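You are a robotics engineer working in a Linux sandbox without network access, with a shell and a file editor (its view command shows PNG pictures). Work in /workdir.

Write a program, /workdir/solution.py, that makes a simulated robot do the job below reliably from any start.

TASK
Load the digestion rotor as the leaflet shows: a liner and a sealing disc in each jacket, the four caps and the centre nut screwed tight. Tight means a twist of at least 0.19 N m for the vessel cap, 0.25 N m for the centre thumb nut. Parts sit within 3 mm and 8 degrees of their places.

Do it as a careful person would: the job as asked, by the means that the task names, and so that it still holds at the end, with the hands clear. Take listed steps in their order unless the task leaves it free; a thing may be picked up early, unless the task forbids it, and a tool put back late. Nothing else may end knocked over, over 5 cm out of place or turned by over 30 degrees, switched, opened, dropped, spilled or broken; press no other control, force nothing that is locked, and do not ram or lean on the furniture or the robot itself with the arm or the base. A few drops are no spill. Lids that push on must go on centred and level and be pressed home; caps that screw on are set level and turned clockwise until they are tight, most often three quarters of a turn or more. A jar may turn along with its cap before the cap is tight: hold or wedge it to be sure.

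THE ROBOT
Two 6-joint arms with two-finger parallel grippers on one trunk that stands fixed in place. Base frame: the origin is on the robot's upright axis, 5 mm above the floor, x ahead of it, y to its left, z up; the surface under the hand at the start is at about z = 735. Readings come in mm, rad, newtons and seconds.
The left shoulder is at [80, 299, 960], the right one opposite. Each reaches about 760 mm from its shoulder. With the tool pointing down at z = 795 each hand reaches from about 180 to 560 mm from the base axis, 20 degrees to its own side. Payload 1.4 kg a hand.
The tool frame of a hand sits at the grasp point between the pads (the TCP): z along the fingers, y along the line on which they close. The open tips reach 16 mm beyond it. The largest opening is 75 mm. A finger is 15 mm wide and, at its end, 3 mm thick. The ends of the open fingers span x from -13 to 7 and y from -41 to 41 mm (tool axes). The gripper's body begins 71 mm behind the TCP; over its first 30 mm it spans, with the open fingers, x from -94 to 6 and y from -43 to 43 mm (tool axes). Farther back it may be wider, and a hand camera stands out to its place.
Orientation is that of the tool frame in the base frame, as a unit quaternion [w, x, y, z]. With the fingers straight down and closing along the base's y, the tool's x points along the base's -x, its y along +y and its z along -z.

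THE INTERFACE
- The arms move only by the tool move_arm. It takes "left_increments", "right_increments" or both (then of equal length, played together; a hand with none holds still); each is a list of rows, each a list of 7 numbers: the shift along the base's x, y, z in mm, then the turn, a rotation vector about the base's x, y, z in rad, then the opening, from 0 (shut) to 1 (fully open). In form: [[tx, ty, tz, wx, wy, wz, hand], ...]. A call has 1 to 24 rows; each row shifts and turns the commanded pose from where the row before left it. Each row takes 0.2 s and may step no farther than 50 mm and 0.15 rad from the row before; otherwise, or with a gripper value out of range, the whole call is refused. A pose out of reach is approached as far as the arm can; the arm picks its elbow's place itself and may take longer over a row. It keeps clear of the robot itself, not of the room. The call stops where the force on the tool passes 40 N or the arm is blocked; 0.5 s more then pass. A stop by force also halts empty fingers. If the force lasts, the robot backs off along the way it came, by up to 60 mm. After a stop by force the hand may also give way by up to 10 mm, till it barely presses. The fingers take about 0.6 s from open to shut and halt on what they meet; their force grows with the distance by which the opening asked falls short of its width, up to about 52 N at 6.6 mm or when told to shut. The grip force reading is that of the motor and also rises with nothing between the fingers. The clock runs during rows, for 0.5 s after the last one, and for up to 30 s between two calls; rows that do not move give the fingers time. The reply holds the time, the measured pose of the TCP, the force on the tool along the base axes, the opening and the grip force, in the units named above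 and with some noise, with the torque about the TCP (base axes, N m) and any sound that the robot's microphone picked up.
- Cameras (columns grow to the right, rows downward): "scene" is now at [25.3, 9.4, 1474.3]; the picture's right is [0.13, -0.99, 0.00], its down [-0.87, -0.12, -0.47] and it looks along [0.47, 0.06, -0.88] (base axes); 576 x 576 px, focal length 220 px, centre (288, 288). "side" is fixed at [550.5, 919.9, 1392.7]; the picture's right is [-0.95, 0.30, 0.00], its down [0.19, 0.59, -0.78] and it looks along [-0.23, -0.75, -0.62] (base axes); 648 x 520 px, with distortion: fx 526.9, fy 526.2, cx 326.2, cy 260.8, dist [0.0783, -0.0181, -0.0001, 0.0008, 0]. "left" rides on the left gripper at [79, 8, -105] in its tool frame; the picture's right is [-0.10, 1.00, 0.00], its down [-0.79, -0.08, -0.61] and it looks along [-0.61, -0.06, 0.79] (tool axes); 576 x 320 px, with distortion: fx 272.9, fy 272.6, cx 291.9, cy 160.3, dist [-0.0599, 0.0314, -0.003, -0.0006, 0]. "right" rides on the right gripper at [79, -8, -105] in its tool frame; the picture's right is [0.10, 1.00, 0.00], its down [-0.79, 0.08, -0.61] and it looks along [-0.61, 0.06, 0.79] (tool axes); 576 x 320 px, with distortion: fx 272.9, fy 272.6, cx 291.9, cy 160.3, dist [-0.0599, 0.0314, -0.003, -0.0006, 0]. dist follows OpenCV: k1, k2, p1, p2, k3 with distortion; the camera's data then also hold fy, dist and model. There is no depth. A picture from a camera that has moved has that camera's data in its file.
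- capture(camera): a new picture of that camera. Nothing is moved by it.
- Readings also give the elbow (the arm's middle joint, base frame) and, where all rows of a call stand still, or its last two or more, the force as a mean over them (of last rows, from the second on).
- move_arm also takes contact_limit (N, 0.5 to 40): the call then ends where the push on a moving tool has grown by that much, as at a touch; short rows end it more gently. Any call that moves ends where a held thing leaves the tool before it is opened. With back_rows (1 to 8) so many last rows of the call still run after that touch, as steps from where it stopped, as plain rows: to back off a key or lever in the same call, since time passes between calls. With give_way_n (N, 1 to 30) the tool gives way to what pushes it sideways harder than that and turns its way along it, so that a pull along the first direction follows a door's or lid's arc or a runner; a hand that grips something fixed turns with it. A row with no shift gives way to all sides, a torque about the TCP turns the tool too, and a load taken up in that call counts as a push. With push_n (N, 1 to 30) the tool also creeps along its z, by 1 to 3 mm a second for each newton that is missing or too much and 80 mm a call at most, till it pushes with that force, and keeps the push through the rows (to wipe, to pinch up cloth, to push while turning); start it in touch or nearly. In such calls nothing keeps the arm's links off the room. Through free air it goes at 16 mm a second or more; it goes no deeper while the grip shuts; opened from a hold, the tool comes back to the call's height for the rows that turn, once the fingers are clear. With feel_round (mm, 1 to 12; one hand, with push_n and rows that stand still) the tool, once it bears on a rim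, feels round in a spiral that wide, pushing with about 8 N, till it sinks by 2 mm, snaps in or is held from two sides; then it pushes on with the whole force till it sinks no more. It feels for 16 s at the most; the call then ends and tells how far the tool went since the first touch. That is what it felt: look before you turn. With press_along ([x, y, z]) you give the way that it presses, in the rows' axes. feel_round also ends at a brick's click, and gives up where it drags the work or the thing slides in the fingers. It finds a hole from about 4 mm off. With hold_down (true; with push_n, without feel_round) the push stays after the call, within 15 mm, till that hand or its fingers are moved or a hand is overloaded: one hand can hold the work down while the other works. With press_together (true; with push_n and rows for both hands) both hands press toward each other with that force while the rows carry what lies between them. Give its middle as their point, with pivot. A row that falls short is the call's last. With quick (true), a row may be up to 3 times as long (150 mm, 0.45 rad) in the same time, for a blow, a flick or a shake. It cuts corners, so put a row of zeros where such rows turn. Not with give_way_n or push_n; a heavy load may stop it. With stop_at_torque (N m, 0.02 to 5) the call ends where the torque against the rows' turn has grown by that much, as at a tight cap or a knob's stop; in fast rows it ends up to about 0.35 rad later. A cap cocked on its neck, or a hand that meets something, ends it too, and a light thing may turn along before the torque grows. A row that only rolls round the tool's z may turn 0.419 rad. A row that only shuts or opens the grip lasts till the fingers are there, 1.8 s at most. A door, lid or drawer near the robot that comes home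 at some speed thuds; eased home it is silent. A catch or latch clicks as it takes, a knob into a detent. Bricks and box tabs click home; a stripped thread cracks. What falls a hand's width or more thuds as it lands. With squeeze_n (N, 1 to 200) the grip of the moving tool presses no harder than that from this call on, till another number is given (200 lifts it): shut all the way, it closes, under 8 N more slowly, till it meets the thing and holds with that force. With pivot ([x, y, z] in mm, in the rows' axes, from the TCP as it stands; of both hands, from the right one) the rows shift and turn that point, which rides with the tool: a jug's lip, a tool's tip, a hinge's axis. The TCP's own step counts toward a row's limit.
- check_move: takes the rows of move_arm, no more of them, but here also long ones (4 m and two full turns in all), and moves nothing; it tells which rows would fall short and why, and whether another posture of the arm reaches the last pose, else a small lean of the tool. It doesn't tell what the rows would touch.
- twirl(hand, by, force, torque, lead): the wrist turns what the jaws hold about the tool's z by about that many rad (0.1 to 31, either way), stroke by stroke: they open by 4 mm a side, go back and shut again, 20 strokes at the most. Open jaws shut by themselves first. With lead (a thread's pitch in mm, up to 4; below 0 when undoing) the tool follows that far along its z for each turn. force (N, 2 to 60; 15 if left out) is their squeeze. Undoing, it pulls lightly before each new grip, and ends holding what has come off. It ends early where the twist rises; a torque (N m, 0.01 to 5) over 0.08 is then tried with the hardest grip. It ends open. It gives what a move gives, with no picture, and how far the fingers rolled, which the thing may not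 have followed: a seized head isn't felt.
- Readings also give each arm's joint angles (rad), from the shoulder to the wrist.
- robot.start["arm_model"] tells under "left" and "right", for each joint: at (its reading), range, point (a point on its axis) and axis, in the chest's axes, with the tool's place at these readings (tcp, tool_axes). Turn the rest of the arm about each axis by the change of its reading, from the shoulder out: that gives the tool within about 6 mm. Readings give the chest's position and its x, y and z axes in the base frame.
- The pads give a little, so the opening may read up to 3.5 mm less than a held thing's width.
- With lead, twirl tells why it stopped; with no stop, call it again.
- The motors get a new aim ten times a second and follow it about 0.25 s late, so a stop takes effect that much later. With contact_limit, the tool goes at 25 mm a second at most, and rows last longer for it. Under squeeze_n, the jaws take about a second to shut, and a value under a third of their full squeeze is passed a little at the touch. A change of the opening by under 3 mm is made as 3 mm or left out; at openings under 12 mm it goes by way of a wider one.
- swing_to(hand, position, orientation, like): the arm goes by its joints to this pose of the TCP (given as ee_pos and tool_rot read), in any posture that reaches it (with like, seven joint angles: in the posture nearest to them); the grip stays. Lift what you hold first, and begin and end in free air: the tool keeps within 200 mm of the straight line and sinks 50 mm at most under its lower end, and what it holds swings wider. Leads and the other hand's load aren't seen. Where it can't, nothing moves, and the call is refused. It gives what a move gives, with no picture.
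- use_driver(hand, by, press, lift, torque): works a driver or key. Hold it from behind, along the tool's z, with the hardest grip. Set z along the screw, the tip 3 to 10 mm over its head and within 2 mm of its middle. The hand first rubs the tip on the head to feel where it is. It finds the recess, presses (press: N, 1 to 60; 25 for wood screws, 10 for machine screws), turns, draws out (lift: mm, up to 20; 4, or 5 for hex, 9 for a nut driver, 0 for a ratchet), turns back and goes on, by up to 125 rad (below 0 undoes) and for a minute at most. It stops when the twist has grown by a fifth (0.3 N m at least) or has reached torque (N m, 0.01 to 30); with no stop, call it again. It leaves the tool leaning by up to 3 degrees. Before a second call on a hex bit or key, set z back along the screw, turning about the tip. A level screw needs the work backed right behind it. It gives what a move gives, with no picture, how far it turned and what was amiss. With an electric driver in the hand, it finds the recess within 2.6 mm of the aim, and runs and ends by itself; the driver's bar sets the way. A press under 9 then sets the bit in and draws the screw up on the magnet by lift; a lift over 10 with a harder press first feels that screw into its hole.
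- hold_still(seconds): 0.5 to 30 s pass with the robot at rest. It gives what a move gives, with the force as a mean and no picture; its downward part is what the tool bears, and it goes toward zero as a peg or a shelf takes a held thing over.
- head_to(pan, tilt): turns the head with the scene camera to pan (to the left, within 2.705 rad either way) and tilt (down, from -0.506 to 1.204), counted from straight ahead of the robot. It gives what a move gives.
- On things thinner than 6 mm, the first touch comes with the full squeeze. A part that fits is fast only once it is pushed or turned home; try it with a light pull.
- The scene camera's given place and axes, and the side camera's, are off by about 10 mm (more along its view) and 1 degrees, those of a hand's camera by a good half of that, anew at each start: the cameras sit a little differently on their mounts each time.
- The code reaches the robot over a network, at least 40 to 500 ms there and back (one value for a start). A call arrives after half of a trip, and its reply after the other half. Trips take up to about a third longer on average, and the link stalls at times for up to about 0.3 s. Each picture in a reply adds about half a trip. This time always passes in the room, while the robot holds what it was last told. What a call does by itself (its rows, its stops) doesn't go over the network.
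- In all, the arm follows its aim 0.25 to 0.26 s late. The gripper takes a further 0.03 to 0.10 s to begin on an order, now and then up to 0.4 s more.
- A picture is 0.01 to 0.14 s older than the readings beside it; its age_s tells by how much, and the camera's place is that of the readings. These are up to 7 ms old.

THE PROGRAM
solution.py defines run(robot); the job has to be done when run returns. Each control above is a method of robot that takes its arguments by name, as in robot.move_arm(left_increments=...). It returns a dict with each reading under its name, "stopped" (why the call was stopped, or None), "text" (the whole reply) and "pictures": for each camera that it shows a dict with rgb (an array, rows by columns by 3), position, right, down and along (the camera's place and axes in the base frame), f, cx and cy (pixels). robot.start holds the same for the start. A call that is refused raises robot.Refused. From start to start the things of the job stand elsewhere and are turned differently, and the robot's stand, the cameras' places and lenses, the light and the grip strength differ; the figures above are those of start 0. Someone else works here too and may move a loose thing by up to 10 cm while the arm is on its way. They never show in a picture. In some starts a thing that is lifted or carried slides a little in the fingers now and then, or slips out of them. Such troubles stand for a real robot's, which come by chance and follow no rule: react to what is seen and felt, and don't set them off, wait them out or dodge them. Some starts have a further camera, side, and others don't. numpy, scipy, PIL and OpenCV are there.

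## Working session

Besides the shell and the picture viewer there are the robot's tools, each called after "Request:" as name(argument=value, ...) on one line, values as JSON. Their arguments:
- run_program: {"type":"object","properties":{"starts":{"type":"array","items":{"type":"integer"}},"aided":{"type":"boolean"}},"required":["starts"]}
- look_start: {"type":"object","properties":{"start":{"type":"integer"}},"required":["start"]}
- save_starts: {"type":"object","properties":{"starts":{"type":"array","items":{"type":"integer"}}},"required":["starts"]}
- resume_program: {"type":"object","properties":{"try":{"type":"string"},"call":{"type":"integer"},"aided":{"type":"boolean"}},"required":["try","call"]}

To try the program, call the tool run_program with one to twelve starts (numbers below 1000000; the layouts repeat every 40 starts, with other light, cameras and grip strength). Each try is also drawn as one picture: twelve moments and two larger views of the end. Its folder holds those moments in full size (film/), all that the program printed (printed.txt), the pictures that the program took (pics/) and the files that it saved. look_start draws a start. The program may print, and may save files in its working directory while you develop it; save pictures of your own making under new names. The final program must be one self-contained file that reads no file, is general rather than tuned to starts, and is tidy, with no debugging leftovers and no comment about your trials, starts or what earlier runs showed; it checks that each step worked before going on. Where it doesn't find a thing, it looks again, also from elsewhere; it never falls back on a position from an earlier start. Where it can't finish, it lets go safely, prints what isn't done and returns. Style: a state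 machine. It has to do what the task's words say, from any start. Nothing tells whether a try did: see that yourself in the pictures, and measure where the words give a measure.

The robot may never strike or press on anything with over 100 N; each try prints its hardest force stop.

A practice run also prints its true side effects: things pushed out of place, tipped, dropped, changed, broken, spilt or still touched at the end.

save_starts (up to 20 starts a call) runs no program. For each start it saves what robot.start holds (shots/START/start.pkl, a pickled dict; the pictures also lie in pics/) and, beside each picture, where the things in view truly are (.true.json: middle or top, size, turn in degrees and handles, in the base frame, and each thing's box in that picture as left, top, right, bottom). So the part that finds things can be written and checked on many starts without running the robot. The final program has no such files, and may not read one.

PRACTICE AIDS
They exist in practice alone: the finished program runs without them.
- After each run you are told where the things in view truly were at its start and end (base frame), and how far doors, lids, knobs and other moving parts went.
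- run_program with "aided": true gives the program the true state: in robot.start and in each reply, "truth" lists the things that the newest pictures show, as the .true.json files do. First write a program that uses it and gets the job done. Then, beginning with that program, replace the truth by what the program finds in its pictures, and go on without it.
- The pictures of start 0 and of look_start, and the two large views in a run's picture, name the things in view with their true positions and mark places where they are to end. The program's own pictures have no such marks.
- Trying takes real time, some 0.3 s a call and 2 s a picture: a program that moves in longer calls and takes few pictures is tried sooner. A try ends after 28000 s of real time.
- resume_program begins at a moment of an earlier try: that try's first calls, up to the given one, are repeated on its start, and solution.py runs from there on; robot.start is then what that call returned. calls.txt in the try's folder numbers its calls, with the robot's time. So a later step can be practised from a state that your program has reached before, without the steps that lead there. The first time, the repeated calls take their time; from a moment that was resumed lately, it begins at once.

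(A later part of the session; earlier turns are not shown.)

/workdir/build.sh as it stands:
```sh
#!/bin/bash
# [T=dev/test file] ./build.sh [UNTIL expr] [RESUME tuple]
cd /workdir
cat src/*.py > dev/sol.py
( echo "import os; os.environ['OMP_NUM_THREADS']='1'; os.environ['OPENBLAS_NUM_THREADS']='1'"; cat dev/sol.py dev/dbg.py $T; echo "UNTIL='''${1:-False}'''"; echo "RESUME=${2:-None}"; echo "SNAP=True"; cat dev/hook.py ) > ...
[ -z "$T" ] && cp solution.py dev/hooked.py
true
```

View /workdir/runs/042_start157/film.png

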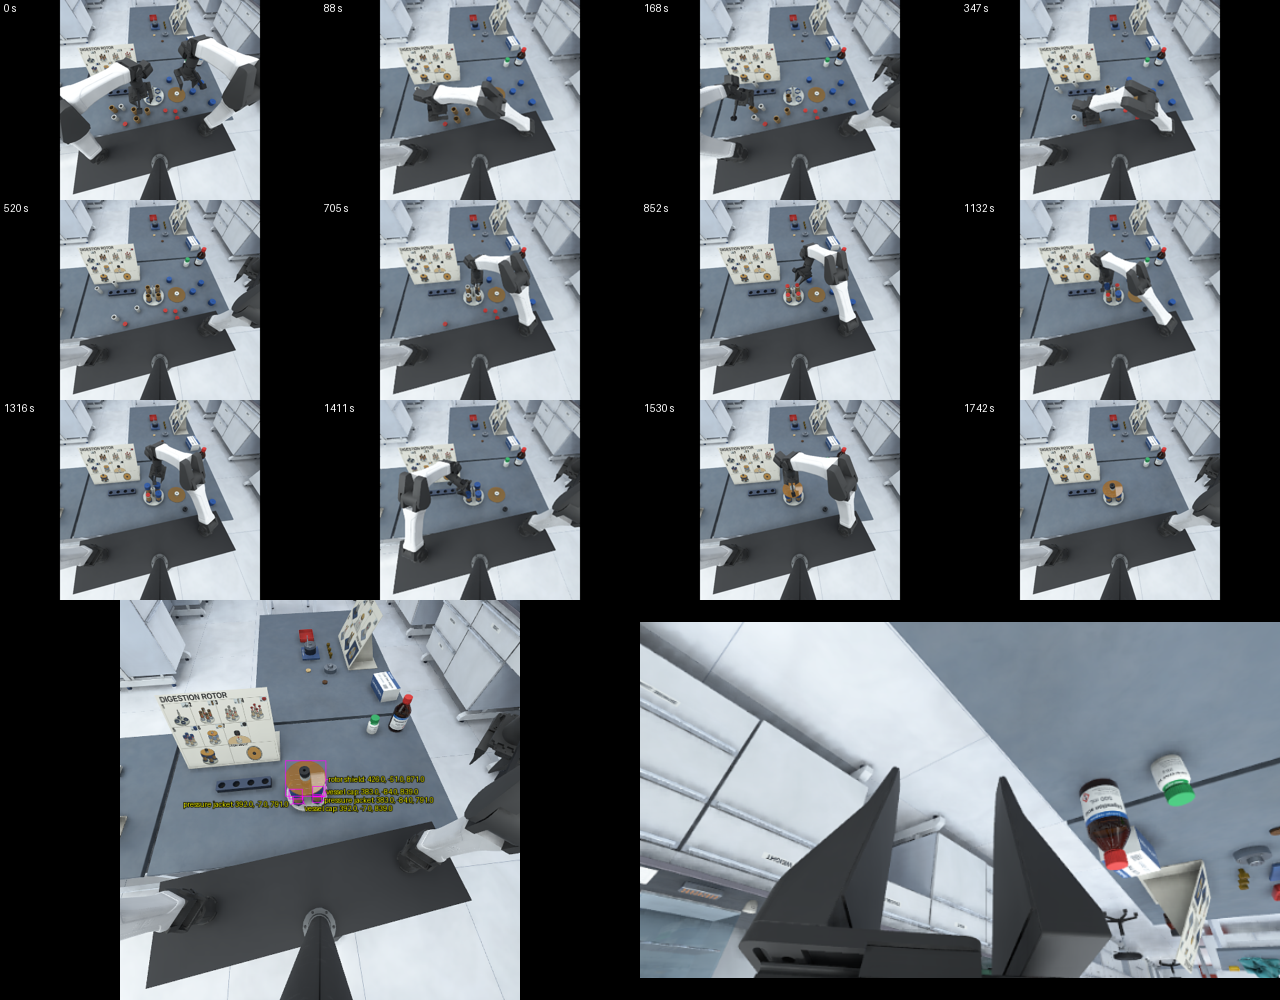

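```bash
cd /workdir && cat dev/T_shield.py; cat dev/T_drop.py dev/T_noscrew.py; ls dev/T_*; T="dev/T_drop.py dev/T_noscrew.py" ./build.sh "len(self.tight)==4 or spy.n>1300"
```

```text
_open = Job.open_seats
def _open2(self, kind): return _open(self, kind) if kind is SHIELD else []
Job.open_seats = _open2
_cnt = [0]
_ps = Job.plan_step
def plan_step(self, kind):
    parts = self.world.loose(kind) if kind else []
    if parts and parts[0].perched() and self.plan_aside(parts[0]).cost < math.inf: return self.plan_aside(parts[0])
    return _ps(self, kind)
Job.plan_step = plan_step
_ins = Job.insert
def insert(self):
    r = _ins(self); print('INSERT', r.__name__, self.world.rotor.p)
    return r
Job.insert = insert
_chk = Job.check
def check(self):
    r = _chk(self); _cnt[0] += 1
    if _cnt[0] < 5:
        self.take_back(); self.failed.clear()
    return r
Job.check = check

_rng = None; _count = [None]; _ndrop = Counter()
_grasp, _init = Job.grasp, Job.__init__
def grasp(self):
    global _rng
    _rng = _rng or np.random.default_rng(int(self.robot.start['left_ee_pos'][0] * 1000))
    part = self.plan.part
    _count[0] = int(_rng.integers(4, 12)) if _rng.random() < (PDROP if self.plan.seat else 0.1) and _ndrop[part] < NDROP else None
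    return _grasp(self)
Job.grasp = grasp
class _Dropper:
    def __init__(s, r, job): s.r, s.job = r, job
    def __getattr__(s, n): return getattr(s.r, n)
    def move_arm(s, **kw):
        key = next(k for k in kw if 'incr' in k); rows = kw[key]; part = s.job.arm.held()
        if part and _count[0] is not None and rows[0][6] == 0:
            if _count[0] < len(rows):
                k = _count[0]; _count[0] = None; _ndrop[part] += 1
                rows = rows[:k] + [r[:6] + [(part.kind.width + 8) / 75] for r in (rows[k:k + 2] + [[0] * 7])[:2]] + [[0] * 6 + [(part.kind.width + 8) / 75], [0] * 7]
                d = dict(s.r.move_arm(**{key: rows})); d['stopped'] = 'TESTDROP the held thing ' + part.kind.name
                return d
            _count[0] -= len(rows)
        return s.r.move_arm(**kw)
def _init2(self, robot):
    _init(self, robot)
    for a in self.arms.values(): a.robot = _Dropper(robot, self)
Job.__init__ = _init2
PDROP, NDROP = 0.5, 1

def screw(self):
    self.tight.add(self.plan.part)
    return self.choose
Job.screw = screw
dev/T_drag.py
dev/T_drop.py
dev/T_noscrew.py
dev/T_shield.py
dev/T_twist.py
```

```bash
cd /workdir && cat src/70_arm.py; cat dev/hook.py
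```

```text
# ---------------------------------------------------------------- moving

class Stopped(Exception):
    """A move ended early."""


def friction(q):
    """How far each joint comes to rest behind its aim."""
    return ([3.5, 5.5, 4.7, 5.8, 4.6, 3.3] + abs(gravity_load(q)) * [0, .85, .6, .3, .5, 0]) * 1e-3


class Arm:
    """Moves one arm along joint angles, aiming ahead of each joint by what its friction holds back."""
    BIAS_DOUBT = np.diag(np.square([2, 2, 2, .012, .012, .012]))

    def __init__(self, robot, world, side, arms):
        self.robot, self.world, self.side, self.arms, self.tool = robot, world, side, arms, world.tools[side]
        self.given_mount = world.cameras[side].mean()
        self.rest = np.array([0.9 if side == 'left' else -0.9, -0.1, 1.6, 1.3, 0.0, 0.0])
        self.gap = FULL_GAP
        self.restart(robot.start)

    def restart(self, reply):
        """At the start and after any stop, the robot aims both arms at about where they are."""
        self.aim = self.command = read_angles(self.side, reply)
        self.sent = forward(self.command)
        self.bias, self.bias_doubt = np.r_[up(2), 0, 0, 0], self.BIAS_DOUBT    # a shift and turn added to each pose sent

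    def held(self):
        return next((part for part in self.world.parts if part.parent is self.tool), None)

    def empty(self):
        return self.tool.gap < 15

    def read(self, q):
        self.tool.move(q, np.tanh((self.command - q) / 0.002))

    def send(self, commands, gap=None, **options):
        """Aim the motors at joint angles, a row each or more where a step is long; then move the fingers."""
        pace, commands = 3 if options.get('quick') else 1, list(np.clip(commands, JOINT_LOW, JOINT_HIGH))
        steps = [(q, self.gap) for a, b in zip([self.command] + commands, commands)
                 for q in between(a, b, 40 * pace, 0.125 * pace)]
        steps += [] if gap is None else [(commands[-1], gap)]
        for first in range(0, len(steps), 24):
            rows = []
            for self.command, self.gap in steps[first:first + 24]:
                (p0, R0), (p, R) = self.sent, forward(self.command)
                self.sent = p, R = p + self.bias[:3], R @ rotm(self.bias[3:])
                rows.append([round(float(value), 6) for value in (*(p - p0), *rotv(R @ R0.T), self.gap / FULL_GAP)])
            reply = self.robot.move_arm(**{self.side + '_increments': rows}, **options)
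            stopped = reply['stopped'] or 'out of reach' in reply['text'] and 'a row fell short'
            for arm in self.arms.values() if stopped else []:
                arm.restart(reply)
            self.tool.gap = reply[self.side + '_finger_gap']
            self.read(read_angles(self.side, reply))
            twisted = reply[self.side + '_wrist_torque'][2] > options.get('stop_at_torque', math.inf) + 0.08
            slipped = self.gap == 0 and self.empty()
            if stopped or twisted or slipped:
                self.aim = self.tool.q
                self.tool.barred += [] if options or slipped else [commands[-1]]
                raise Stopped(stopped or ('the twist is high' if twisted else 'there is nothing between the fingers'))

    def follow(self, path, free=True, **options):
        """Go through the joint angles. In free air, learn from where the tool comes to rest."""
        path = np.array(path)
        self.aim = path[-1]
        path = np.where(abs(path - self.tool.q).max(0) < 0.002, self.tool.q, path)
        commands, heading, last = [], np.zeros(6), self.tool.q
        for q in path:
            moved = abs(q - last) > 0.0015
            heading, last = np.where(moved, np.sign(q - last), heading), np.where(moved, q, last)
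            commands.append(q + friction(q) * heading)
        speed = abs(np.diff([self.tool.q, *path], axis=0)[-2:]).max()
        self.send(commands, **options)
        if free:
            self.learn_bias(math.hypot(0.0025, 0.06 * speed))

    def learn_bias(self, scatter):
        """Each joint comes to rest within about the scatter; what is left over is the bias."""
        (p, R), (at, axes), joints = forward(self.aim), forward(self.tool.q), jacobian(self.tool.q)
        if norm(p - at) > 25:
            raise Stopped('the arm is held back')
        joints[3:] = axes.T @ joints[3:]
        gain = self.bias_doubt @ np.linalg.inv(self.bias_doubt + scatter ** 2 * joints @ joints.T + 0.1 * self.BIAS_DOUBT)
        limit = np.array([4, 4, 4, .012, .012, .012])
        self.bias = np.clip(self.bias + np.clip(gain @ np.r_[p - at, rotv(axes.T @ R)], -limit, limit), -3 * limit, 3 * limit)
        self.bias_doubt = self.bias_doubt - gain @ self.bias_doubt + 0.02 * self.BIAS_DOUBT

    def travel(self, goal):
        """Go to joint angles through free air."""
        held = self.held()
        shape = hand_points(max(self.gap, self.tool.gap))[::2]
        shape = np.vstack([shape, carried_points(held)]) if held else shape
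        path = [self.tool.q]
        for corner in route(self.tool, goal, shape, Obstacles(self.world)):
            path += between(path[-1], corner, 34, 0.11)
        self.follow(path[1:-1] + [(path[-2] + 3 * goal) / 4, goal])

    def reach(self, p, R):
        goal = self.tool.solve(p, R)
        if joint_margin(goal) <= 0:
            raise Stopped('the pose is out of reach')
        self.travel(goal)

    def glide(self, *legs, free=True):
        """Go along straight lines; each leg is a place, its axes and the length of a row."""
        path, (p0, R0) = [], self.tool.pose_at(self.aim)
        for p, R, step in legs:
            turn = rotv(R @ R0.T)
            count = max(1, math.ceil(max(norm(p - p0), 150 * norm(turn)) / step))
            path += [self.tool.solve(p0 + (p - p0) * k / count, rotm(turn * k / count) @ R0) for k in range(1, count + 1)]
            p0, R0 = p, R
        path = [q for q in path if joint_margin(q) > 0]
        if path:
            self.follow(self.allow_for_play(path), free)

    def allow_for_play(self, path):
        """The readings at which the joints, coming from where they are, are truly on the path."""
        slack = self.tool.errors[2]
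        ahead = np.array(path) - self.tool.q - slack * self.tool.play
        return path - slack * np.where(abs(ahead) > 0.002, np.sign(ahead), self.tool.play)

    def rise(self, height, step=12.0):
        p, R = self.tool.pose()
        self.aim = self.tool.q + self.tool.errors[2] * self.tool.play
        self.glide((p + up(min(height, 10)), R, 5), (p + up(height), R, step))

    def off_by(self, p, R, point):
        """How far a point of the tool frame is from where this pose would put it; height counts for less."""
        at, axes = self.tool.pose()
        return norm((at + axes @ point - p - R @ point) * [1, 1, 0.7])

    def settle(self, p, R, point, tolerance):
        for allowed in tolerance * np.array([1, 1, 1.4, 1.8]):
            if self.off_by(p, R, point) > allowed:
                self.glide((p, R, 5))

    def grip(self, gap):
        """Move the fingers, with the motors aimed where the joints are."""
        self.send([self.tool.q], gap)

    def park(self):
        if abs(self.tool.q - self.rest).max() > 0.1:
            self.travel(self.rest)

    def look(self):
        picture = self.robot.capture(camera=self.side)['pictures'][self.side]
        eye, axes = picture_pose(picture)
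        R = axes @ self.given_mount[1].T
        q = inverse(eye - R @ self.given_mount[0] - ARM_BASE[self.side], R)
        if q is not None and abs(q - self.tool.q).max() < 0.05:
            self.read(q)
        return self.world.observe(self.side, picture)




# ================= development hooks (not part of the final program)
import sys, os, time, pickle, traceback, types
np.set_printoptions(precision=1, suppress=True, linewidth=220)
_G = types.SimpleNamespace(**globals())
class Spy:
    def __init__(s, r, n=0): s.r, s.start, s.Refused, s.n, s.t, s.truth, s.job = r, r.start, r.Refused, n, 0, None, None
    def __getattr__(s, name):
        def call(**kw):
            s.n += 1; d = getattr(s.r, name)(**kw); s.t = d.get('time_s', s.t)
            if name == 'capture': s.truth = d.get('truth')
            else:
                k = 'left' if 'left_increments' in kw else 'right'; rows = kw.get(k + '_increments', [])
                a = s.job.arms[k]; q = read_angles(k, d)
                with open('moves.pkl', 'ab') as f: pickle.dump((s.n, s.t, k, kw, {x: d[x] for x in d if x.startswith(k) or x == 'stopped'}, a.aim, q), f)
                print('     #%d %s %s n%d t%.0f' % (s.n, name[:4], k[0], len(rows), s.t), 'p', np.array(d[k + '_ee_pos']), 'e', forward(q)[0] - forward(a.aim)[0], np.rint((q - a.aim) * 1e3).astype(int), 'F', np.rint(d[k + '_force']).astype(int), 'Tz', d[k + '_wrist_torque'][2], 'gap', d[k + '_finger_gap'], *['%s=%s' % i for i in kw.items() if 'incr' not in i[0]])
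                for ln in d['text'].split('\n'):
                    if not ln.startswith(('time_s', 'left_', 'right_', 'chest', 'head', 'left joints', 'right joints')): print('   |', ln[:260])
            return d
        return call
def _short(t): return t.kind.name.split()[-1][0]
_fails = []
def _hook(spy):
    conf, fm = World.confirm, World.find_missing
    def confirm(W, v, t):
        r = conf(W, v, t)
        if r is False: _fails.append(t)
        return r
    def find_missing(W, v):
        if v is None: return
        before = W.located(); t0 = time.process_time(); fm(W, v)
        print('      found', *['%s%s s%.2f lean%.0f' % (t.kind.name, t.p.round(), t.support, np.degrees(lean(t.R))) for t in W.located() if t not in before], 'missing', [k.name for k in W.missing()], 'cpu%.1f' % (time.process_time() - t0))
        cv2.imwrite('v%04d.jpg' % spy.n, overlay(_G, W, v, 1.5)[..., ::-1])
    World.confirm, World.find_missing = confirm, find_missing
    fs, ff, fh = World.find_seated, World.find_flats, World.find_held
    def find_seated(W, v, t, base, foot, R):
        r = fs(W, v, t, base, foot, R); print('      SEATED', t.kind.name.split()[-1], r, *(t.p - foot).round(1), 'lean %.1f' % np.degrees(lean(t.R)), 'sup %.2f' % t.support)
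        cv2.imwrite('v%04d.jpg' % spy.n, overlay(_G, W, v, 1.5)[..., ::-1]); return r
    def find_flats(W, v, t):
        ff(W, v, t); c = [u for u in spy.truth or [] if u['name'] == 'pressure jacket' and norm(u['centre'] - t.centre()) < 30]
        print('      FLATS', t.flats_known, '%.2f' % v.mm_per_pixel(t.centre()), *['%.1f' % wrap(u['yaw'] - np.degrees(bearing(t.pose()[1][:, 0])), 60) for u in c])
    def find_held(W, v, t):
        seen = t.seen_in is v; r = fh(W, v, t)
        if not seen: print('      FINDHELD', r if t.seen_in is v or not r else 'Blind', t.support)
        return r
    World.find_seated, World.find_flats, World.find_held = find_seated, find_flats, find_held
    tn, fe = Job.turn, World.find_ends
    def turn(j, target):
        r = tn(j, target); print('turned %.2f of %.2f' % (j.turned, target), r); return r
    def find_ends(W, v, t):
        r = fe(W, v, t)
        if r: print('      FLIPPED')
        return r
    Job.turn, World.find_ends = turn, find_ends
    obs = World.observe
    def observe(W, name, picture, *a, **k):
        t0 = time.process_time()
        if SNAP: _save(spy, 'o%04d' % spy.n, (name, picture, a, k, spy.truth))
        before = W.located(); _fails.clear(); v = obs(W, name, picture, *a, **k)
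        print('   #%d look %s cpu%.1f' % (spy.n, name, time.process_time() - t0), 'bench %.1f' % W.bench.p[2], 'rotor', W.rotor.p[:2], '%.3f' % bearing(W.rotor.R[:, 0]),
              *['%s%d' % (_short(t), 100 * t.support) for t in W.located() if t.seen_in is v], *['!%s%s' % (_short(t), t.p[:2].round()) for t in _fails], *['GONE %s' % _short(t) for t in before if not t.parent])
        for t in W.parts:
            if isinstance(t.parent, Tool): print('      held', t.p + t.R[:, 2] * t.kind.grip - GRIP_POINT, 'lean %.1f' % np.degrees(lean(t.pose()[1])), 'sup %.2f' % t.support)
        part = spy.job.plan and spy.job.plan.part
        if spy.truth and part and part.parent:
            c = [t for t in spy.truth if NAMES.get(t['name']) == part.kind.name and norm(t['centre'] - part.centre()) < 30]
            if c: print('      truth', c[0]['centre'], c[0]['centre'] - part.centre(), 'yaw', c[0]['yaw'], '%.1f' % wrap(c[0]['yaw'] - np.degrees(bearing(part.pose()[1][:, 0])), 60), 'tilt', c[0]['tilt'])
            seat = spy.job.plan.seat
            if c and seat and isinstance(part.parent, Tool):
                ref = [u['centre'] - b.centre() for b in spy.job.seated(JACKET) for u in spy.truth if u['name'] == 'pressure jacket' and norm(u['centre'] - b.centre()) < 25 and seat.base in (b, W.rotor)]
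                if ref: print('      REL', part.kind.name.split()[-1], *((c[0]['centre'] - part.centre() - np.mean(ref, 0)) @ rz(spy.job.plan.yaw)).round(1), '%.1f' % spy.job.plan.tilt)
        cv2.imwrite('v%04d.jpg' % spy.n, overlay(_G, W, v, 1.5)[..., ::-1])
        return v
    World.observe = observe
def _save(spy, name, extra):
    class P(pickle.Pickler):
        def persistent_id(s, o):
            if o is spy: return 'robot'
            if isinstance(o, View): return 'view'
            if isinstance(o, Clutter):
                if not hasattr(o, 'saved'): o.saved = True; np.save('clutter.npy', o.field.astype(np.int16))
                return 'clutter'
            if o is spy.job.world.spots: return 'spots'
            if isinstance(o, Kind): return 'kind:' + o.name
            if isinstance(o, type) and globals().get(o.__name__) is o and o.__module__ == __name__: return 'class:' + o.__name__
    with open('snaps.pkl', 'ab') as f:
        import io; b = io.BytesIO(); j = spy.job
        pass
        P(b).dump((j, extra)); pickle.dump((name, b.getvalue()), f)
def _load(folder, name, spy):
    import io
    class U(pickle.Unpickler):
        def persistent_load(s, k):
            if k == 'robot': return spy
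            if k == 'view': return 'old view'
            if k == 'clutter':
                c = Clutter.__new__(Clutter); c.field = np.load(folder + '/clutter.npy').astype(float); return c
            if k.startswith('kind:'): return next(x for x in LEAFLET_ORDER + (ROTOR,) if x.name == k[5:])
            return globals()[k[6:]]
    with open(folder + '/snaps.pkl', 'rb') as f:
        while True:
            n, b = pickle.load(f)
            if n == name: break
    j, extra = U(io.BytesIO(b)).load()
    if j.world.clutter: j.world.clutter.bench = j.world.bench
    return j, extra
class _Quit(BaseException): pass
def run(robot):
    out = sys.stdout; sys.stdout = open('out.txt', 'w', buffering=1); T0 = time.time()
    spy = Spy(robot); _hook(spy); first = None
    if RESUME:
        spy.n = RESUME[1]; job, first = _load('/workdir/runs/' + RESUME[0], 's%04d' % RESUME[1], spy)
        fresh = Job.__new__(Job)
    else: job = Job(spy)
    spy.job = job; depth = [0]; counts = {}
    def wrap_state(name):
        f = getattr(Job, name)
        def g(self):
            p = self.plan; counts[name] = counts.get(name, 0) + 1
            print('== #%d t%.0f w%.0f' % (spy.n, spy.t, time.time() - T0), name, *(() if not p or name == 'choose' else (p.part.kind.name, self.world.parts.index(p.part), p.part.pose()[0], p.side, 'cost %.1f tilt %.2f yaw %.2f' % (p.cost, p.tilt, wrap(p.yaw)), p.spot if p.spot is not None else '')))
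            _save(spy, 's%04d' % spy.n, name)
            if eval(UNTIL): raise _Quit
            return f(self)
        g.__name__ = name; setattr(Job, name, g)
    names = list(Job.__dict__); 
    for name in names[names.index('survey'):]:
        if callable(Job.__dict__[name]) and Job.__dict__[name].__code__.co_argcount == 1 : wrap_state(name)
    if first: Job.survey = getattr(Job, RESUME[2] if len(RESUME) > 2 else first)
    try: job.run()
    except _Quit: print('quit')
    except Exception: traceback.print_exc(file=sys.stdout); print(traceback.format_exc()[-400:], file=out)
    print('t%.0f w%.0f n%d' % (spy.t, time.time() - T0, spy.n), [len(job.seated(k)) for k in LEAFLET_ORDER], len(job.tight), *['%s%d' % (k[:6], v) for k, v in counts.items()], file=out)
    print('bias', [a.bias for a in job.arms.values()], 'errors', *[t.errors * 1e3 for t in job.world.tools.values()], sep='\n')
    sys.stdout = out
```

```bash
cd /workdir && sed -e 's/(PDROP if self.plan.seat else 0.1) and _ndrop\[part\] < NDROP/(PDROP.get(part.kind.name, 0) if self.plan.seat else 0.0) and _ndrop[part] < (1 if part.kind is CAP else 2)/' -e 's/^PDROP, NDROP = .*/PDROP = {CAP.name: 0.5, SHIELD.name: 1, NUT.name: 1}/' dev/T_drop.py > dev/T_drop2.py && tail -3 dev/T_drop2.py && grep -n "PDROP" dev/T_drop2.py && T="dev/T_drop2.py" ./build.sh "spy.n>2000"
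```

```text
    for a in self.arms.values(): a.robot = _Dropper(robot, self)
Job.__init__ = _init2
PDROP = {CAP.name: 0.5, SHIELD.name: 1, NUT.name: 1}
8:    _count[0] = int(_rng.integers(4, 12)) if _rng.random() < (PDROP.get(part.kind.name, 0) if self.plan.seat else 0.0) and _ndrop[part] < (1 if part.kind is CAP else 2) else None
28:PDROP = {CAP.name: 0.5, SHIELD.name: 1, NUT.name: 1}
```

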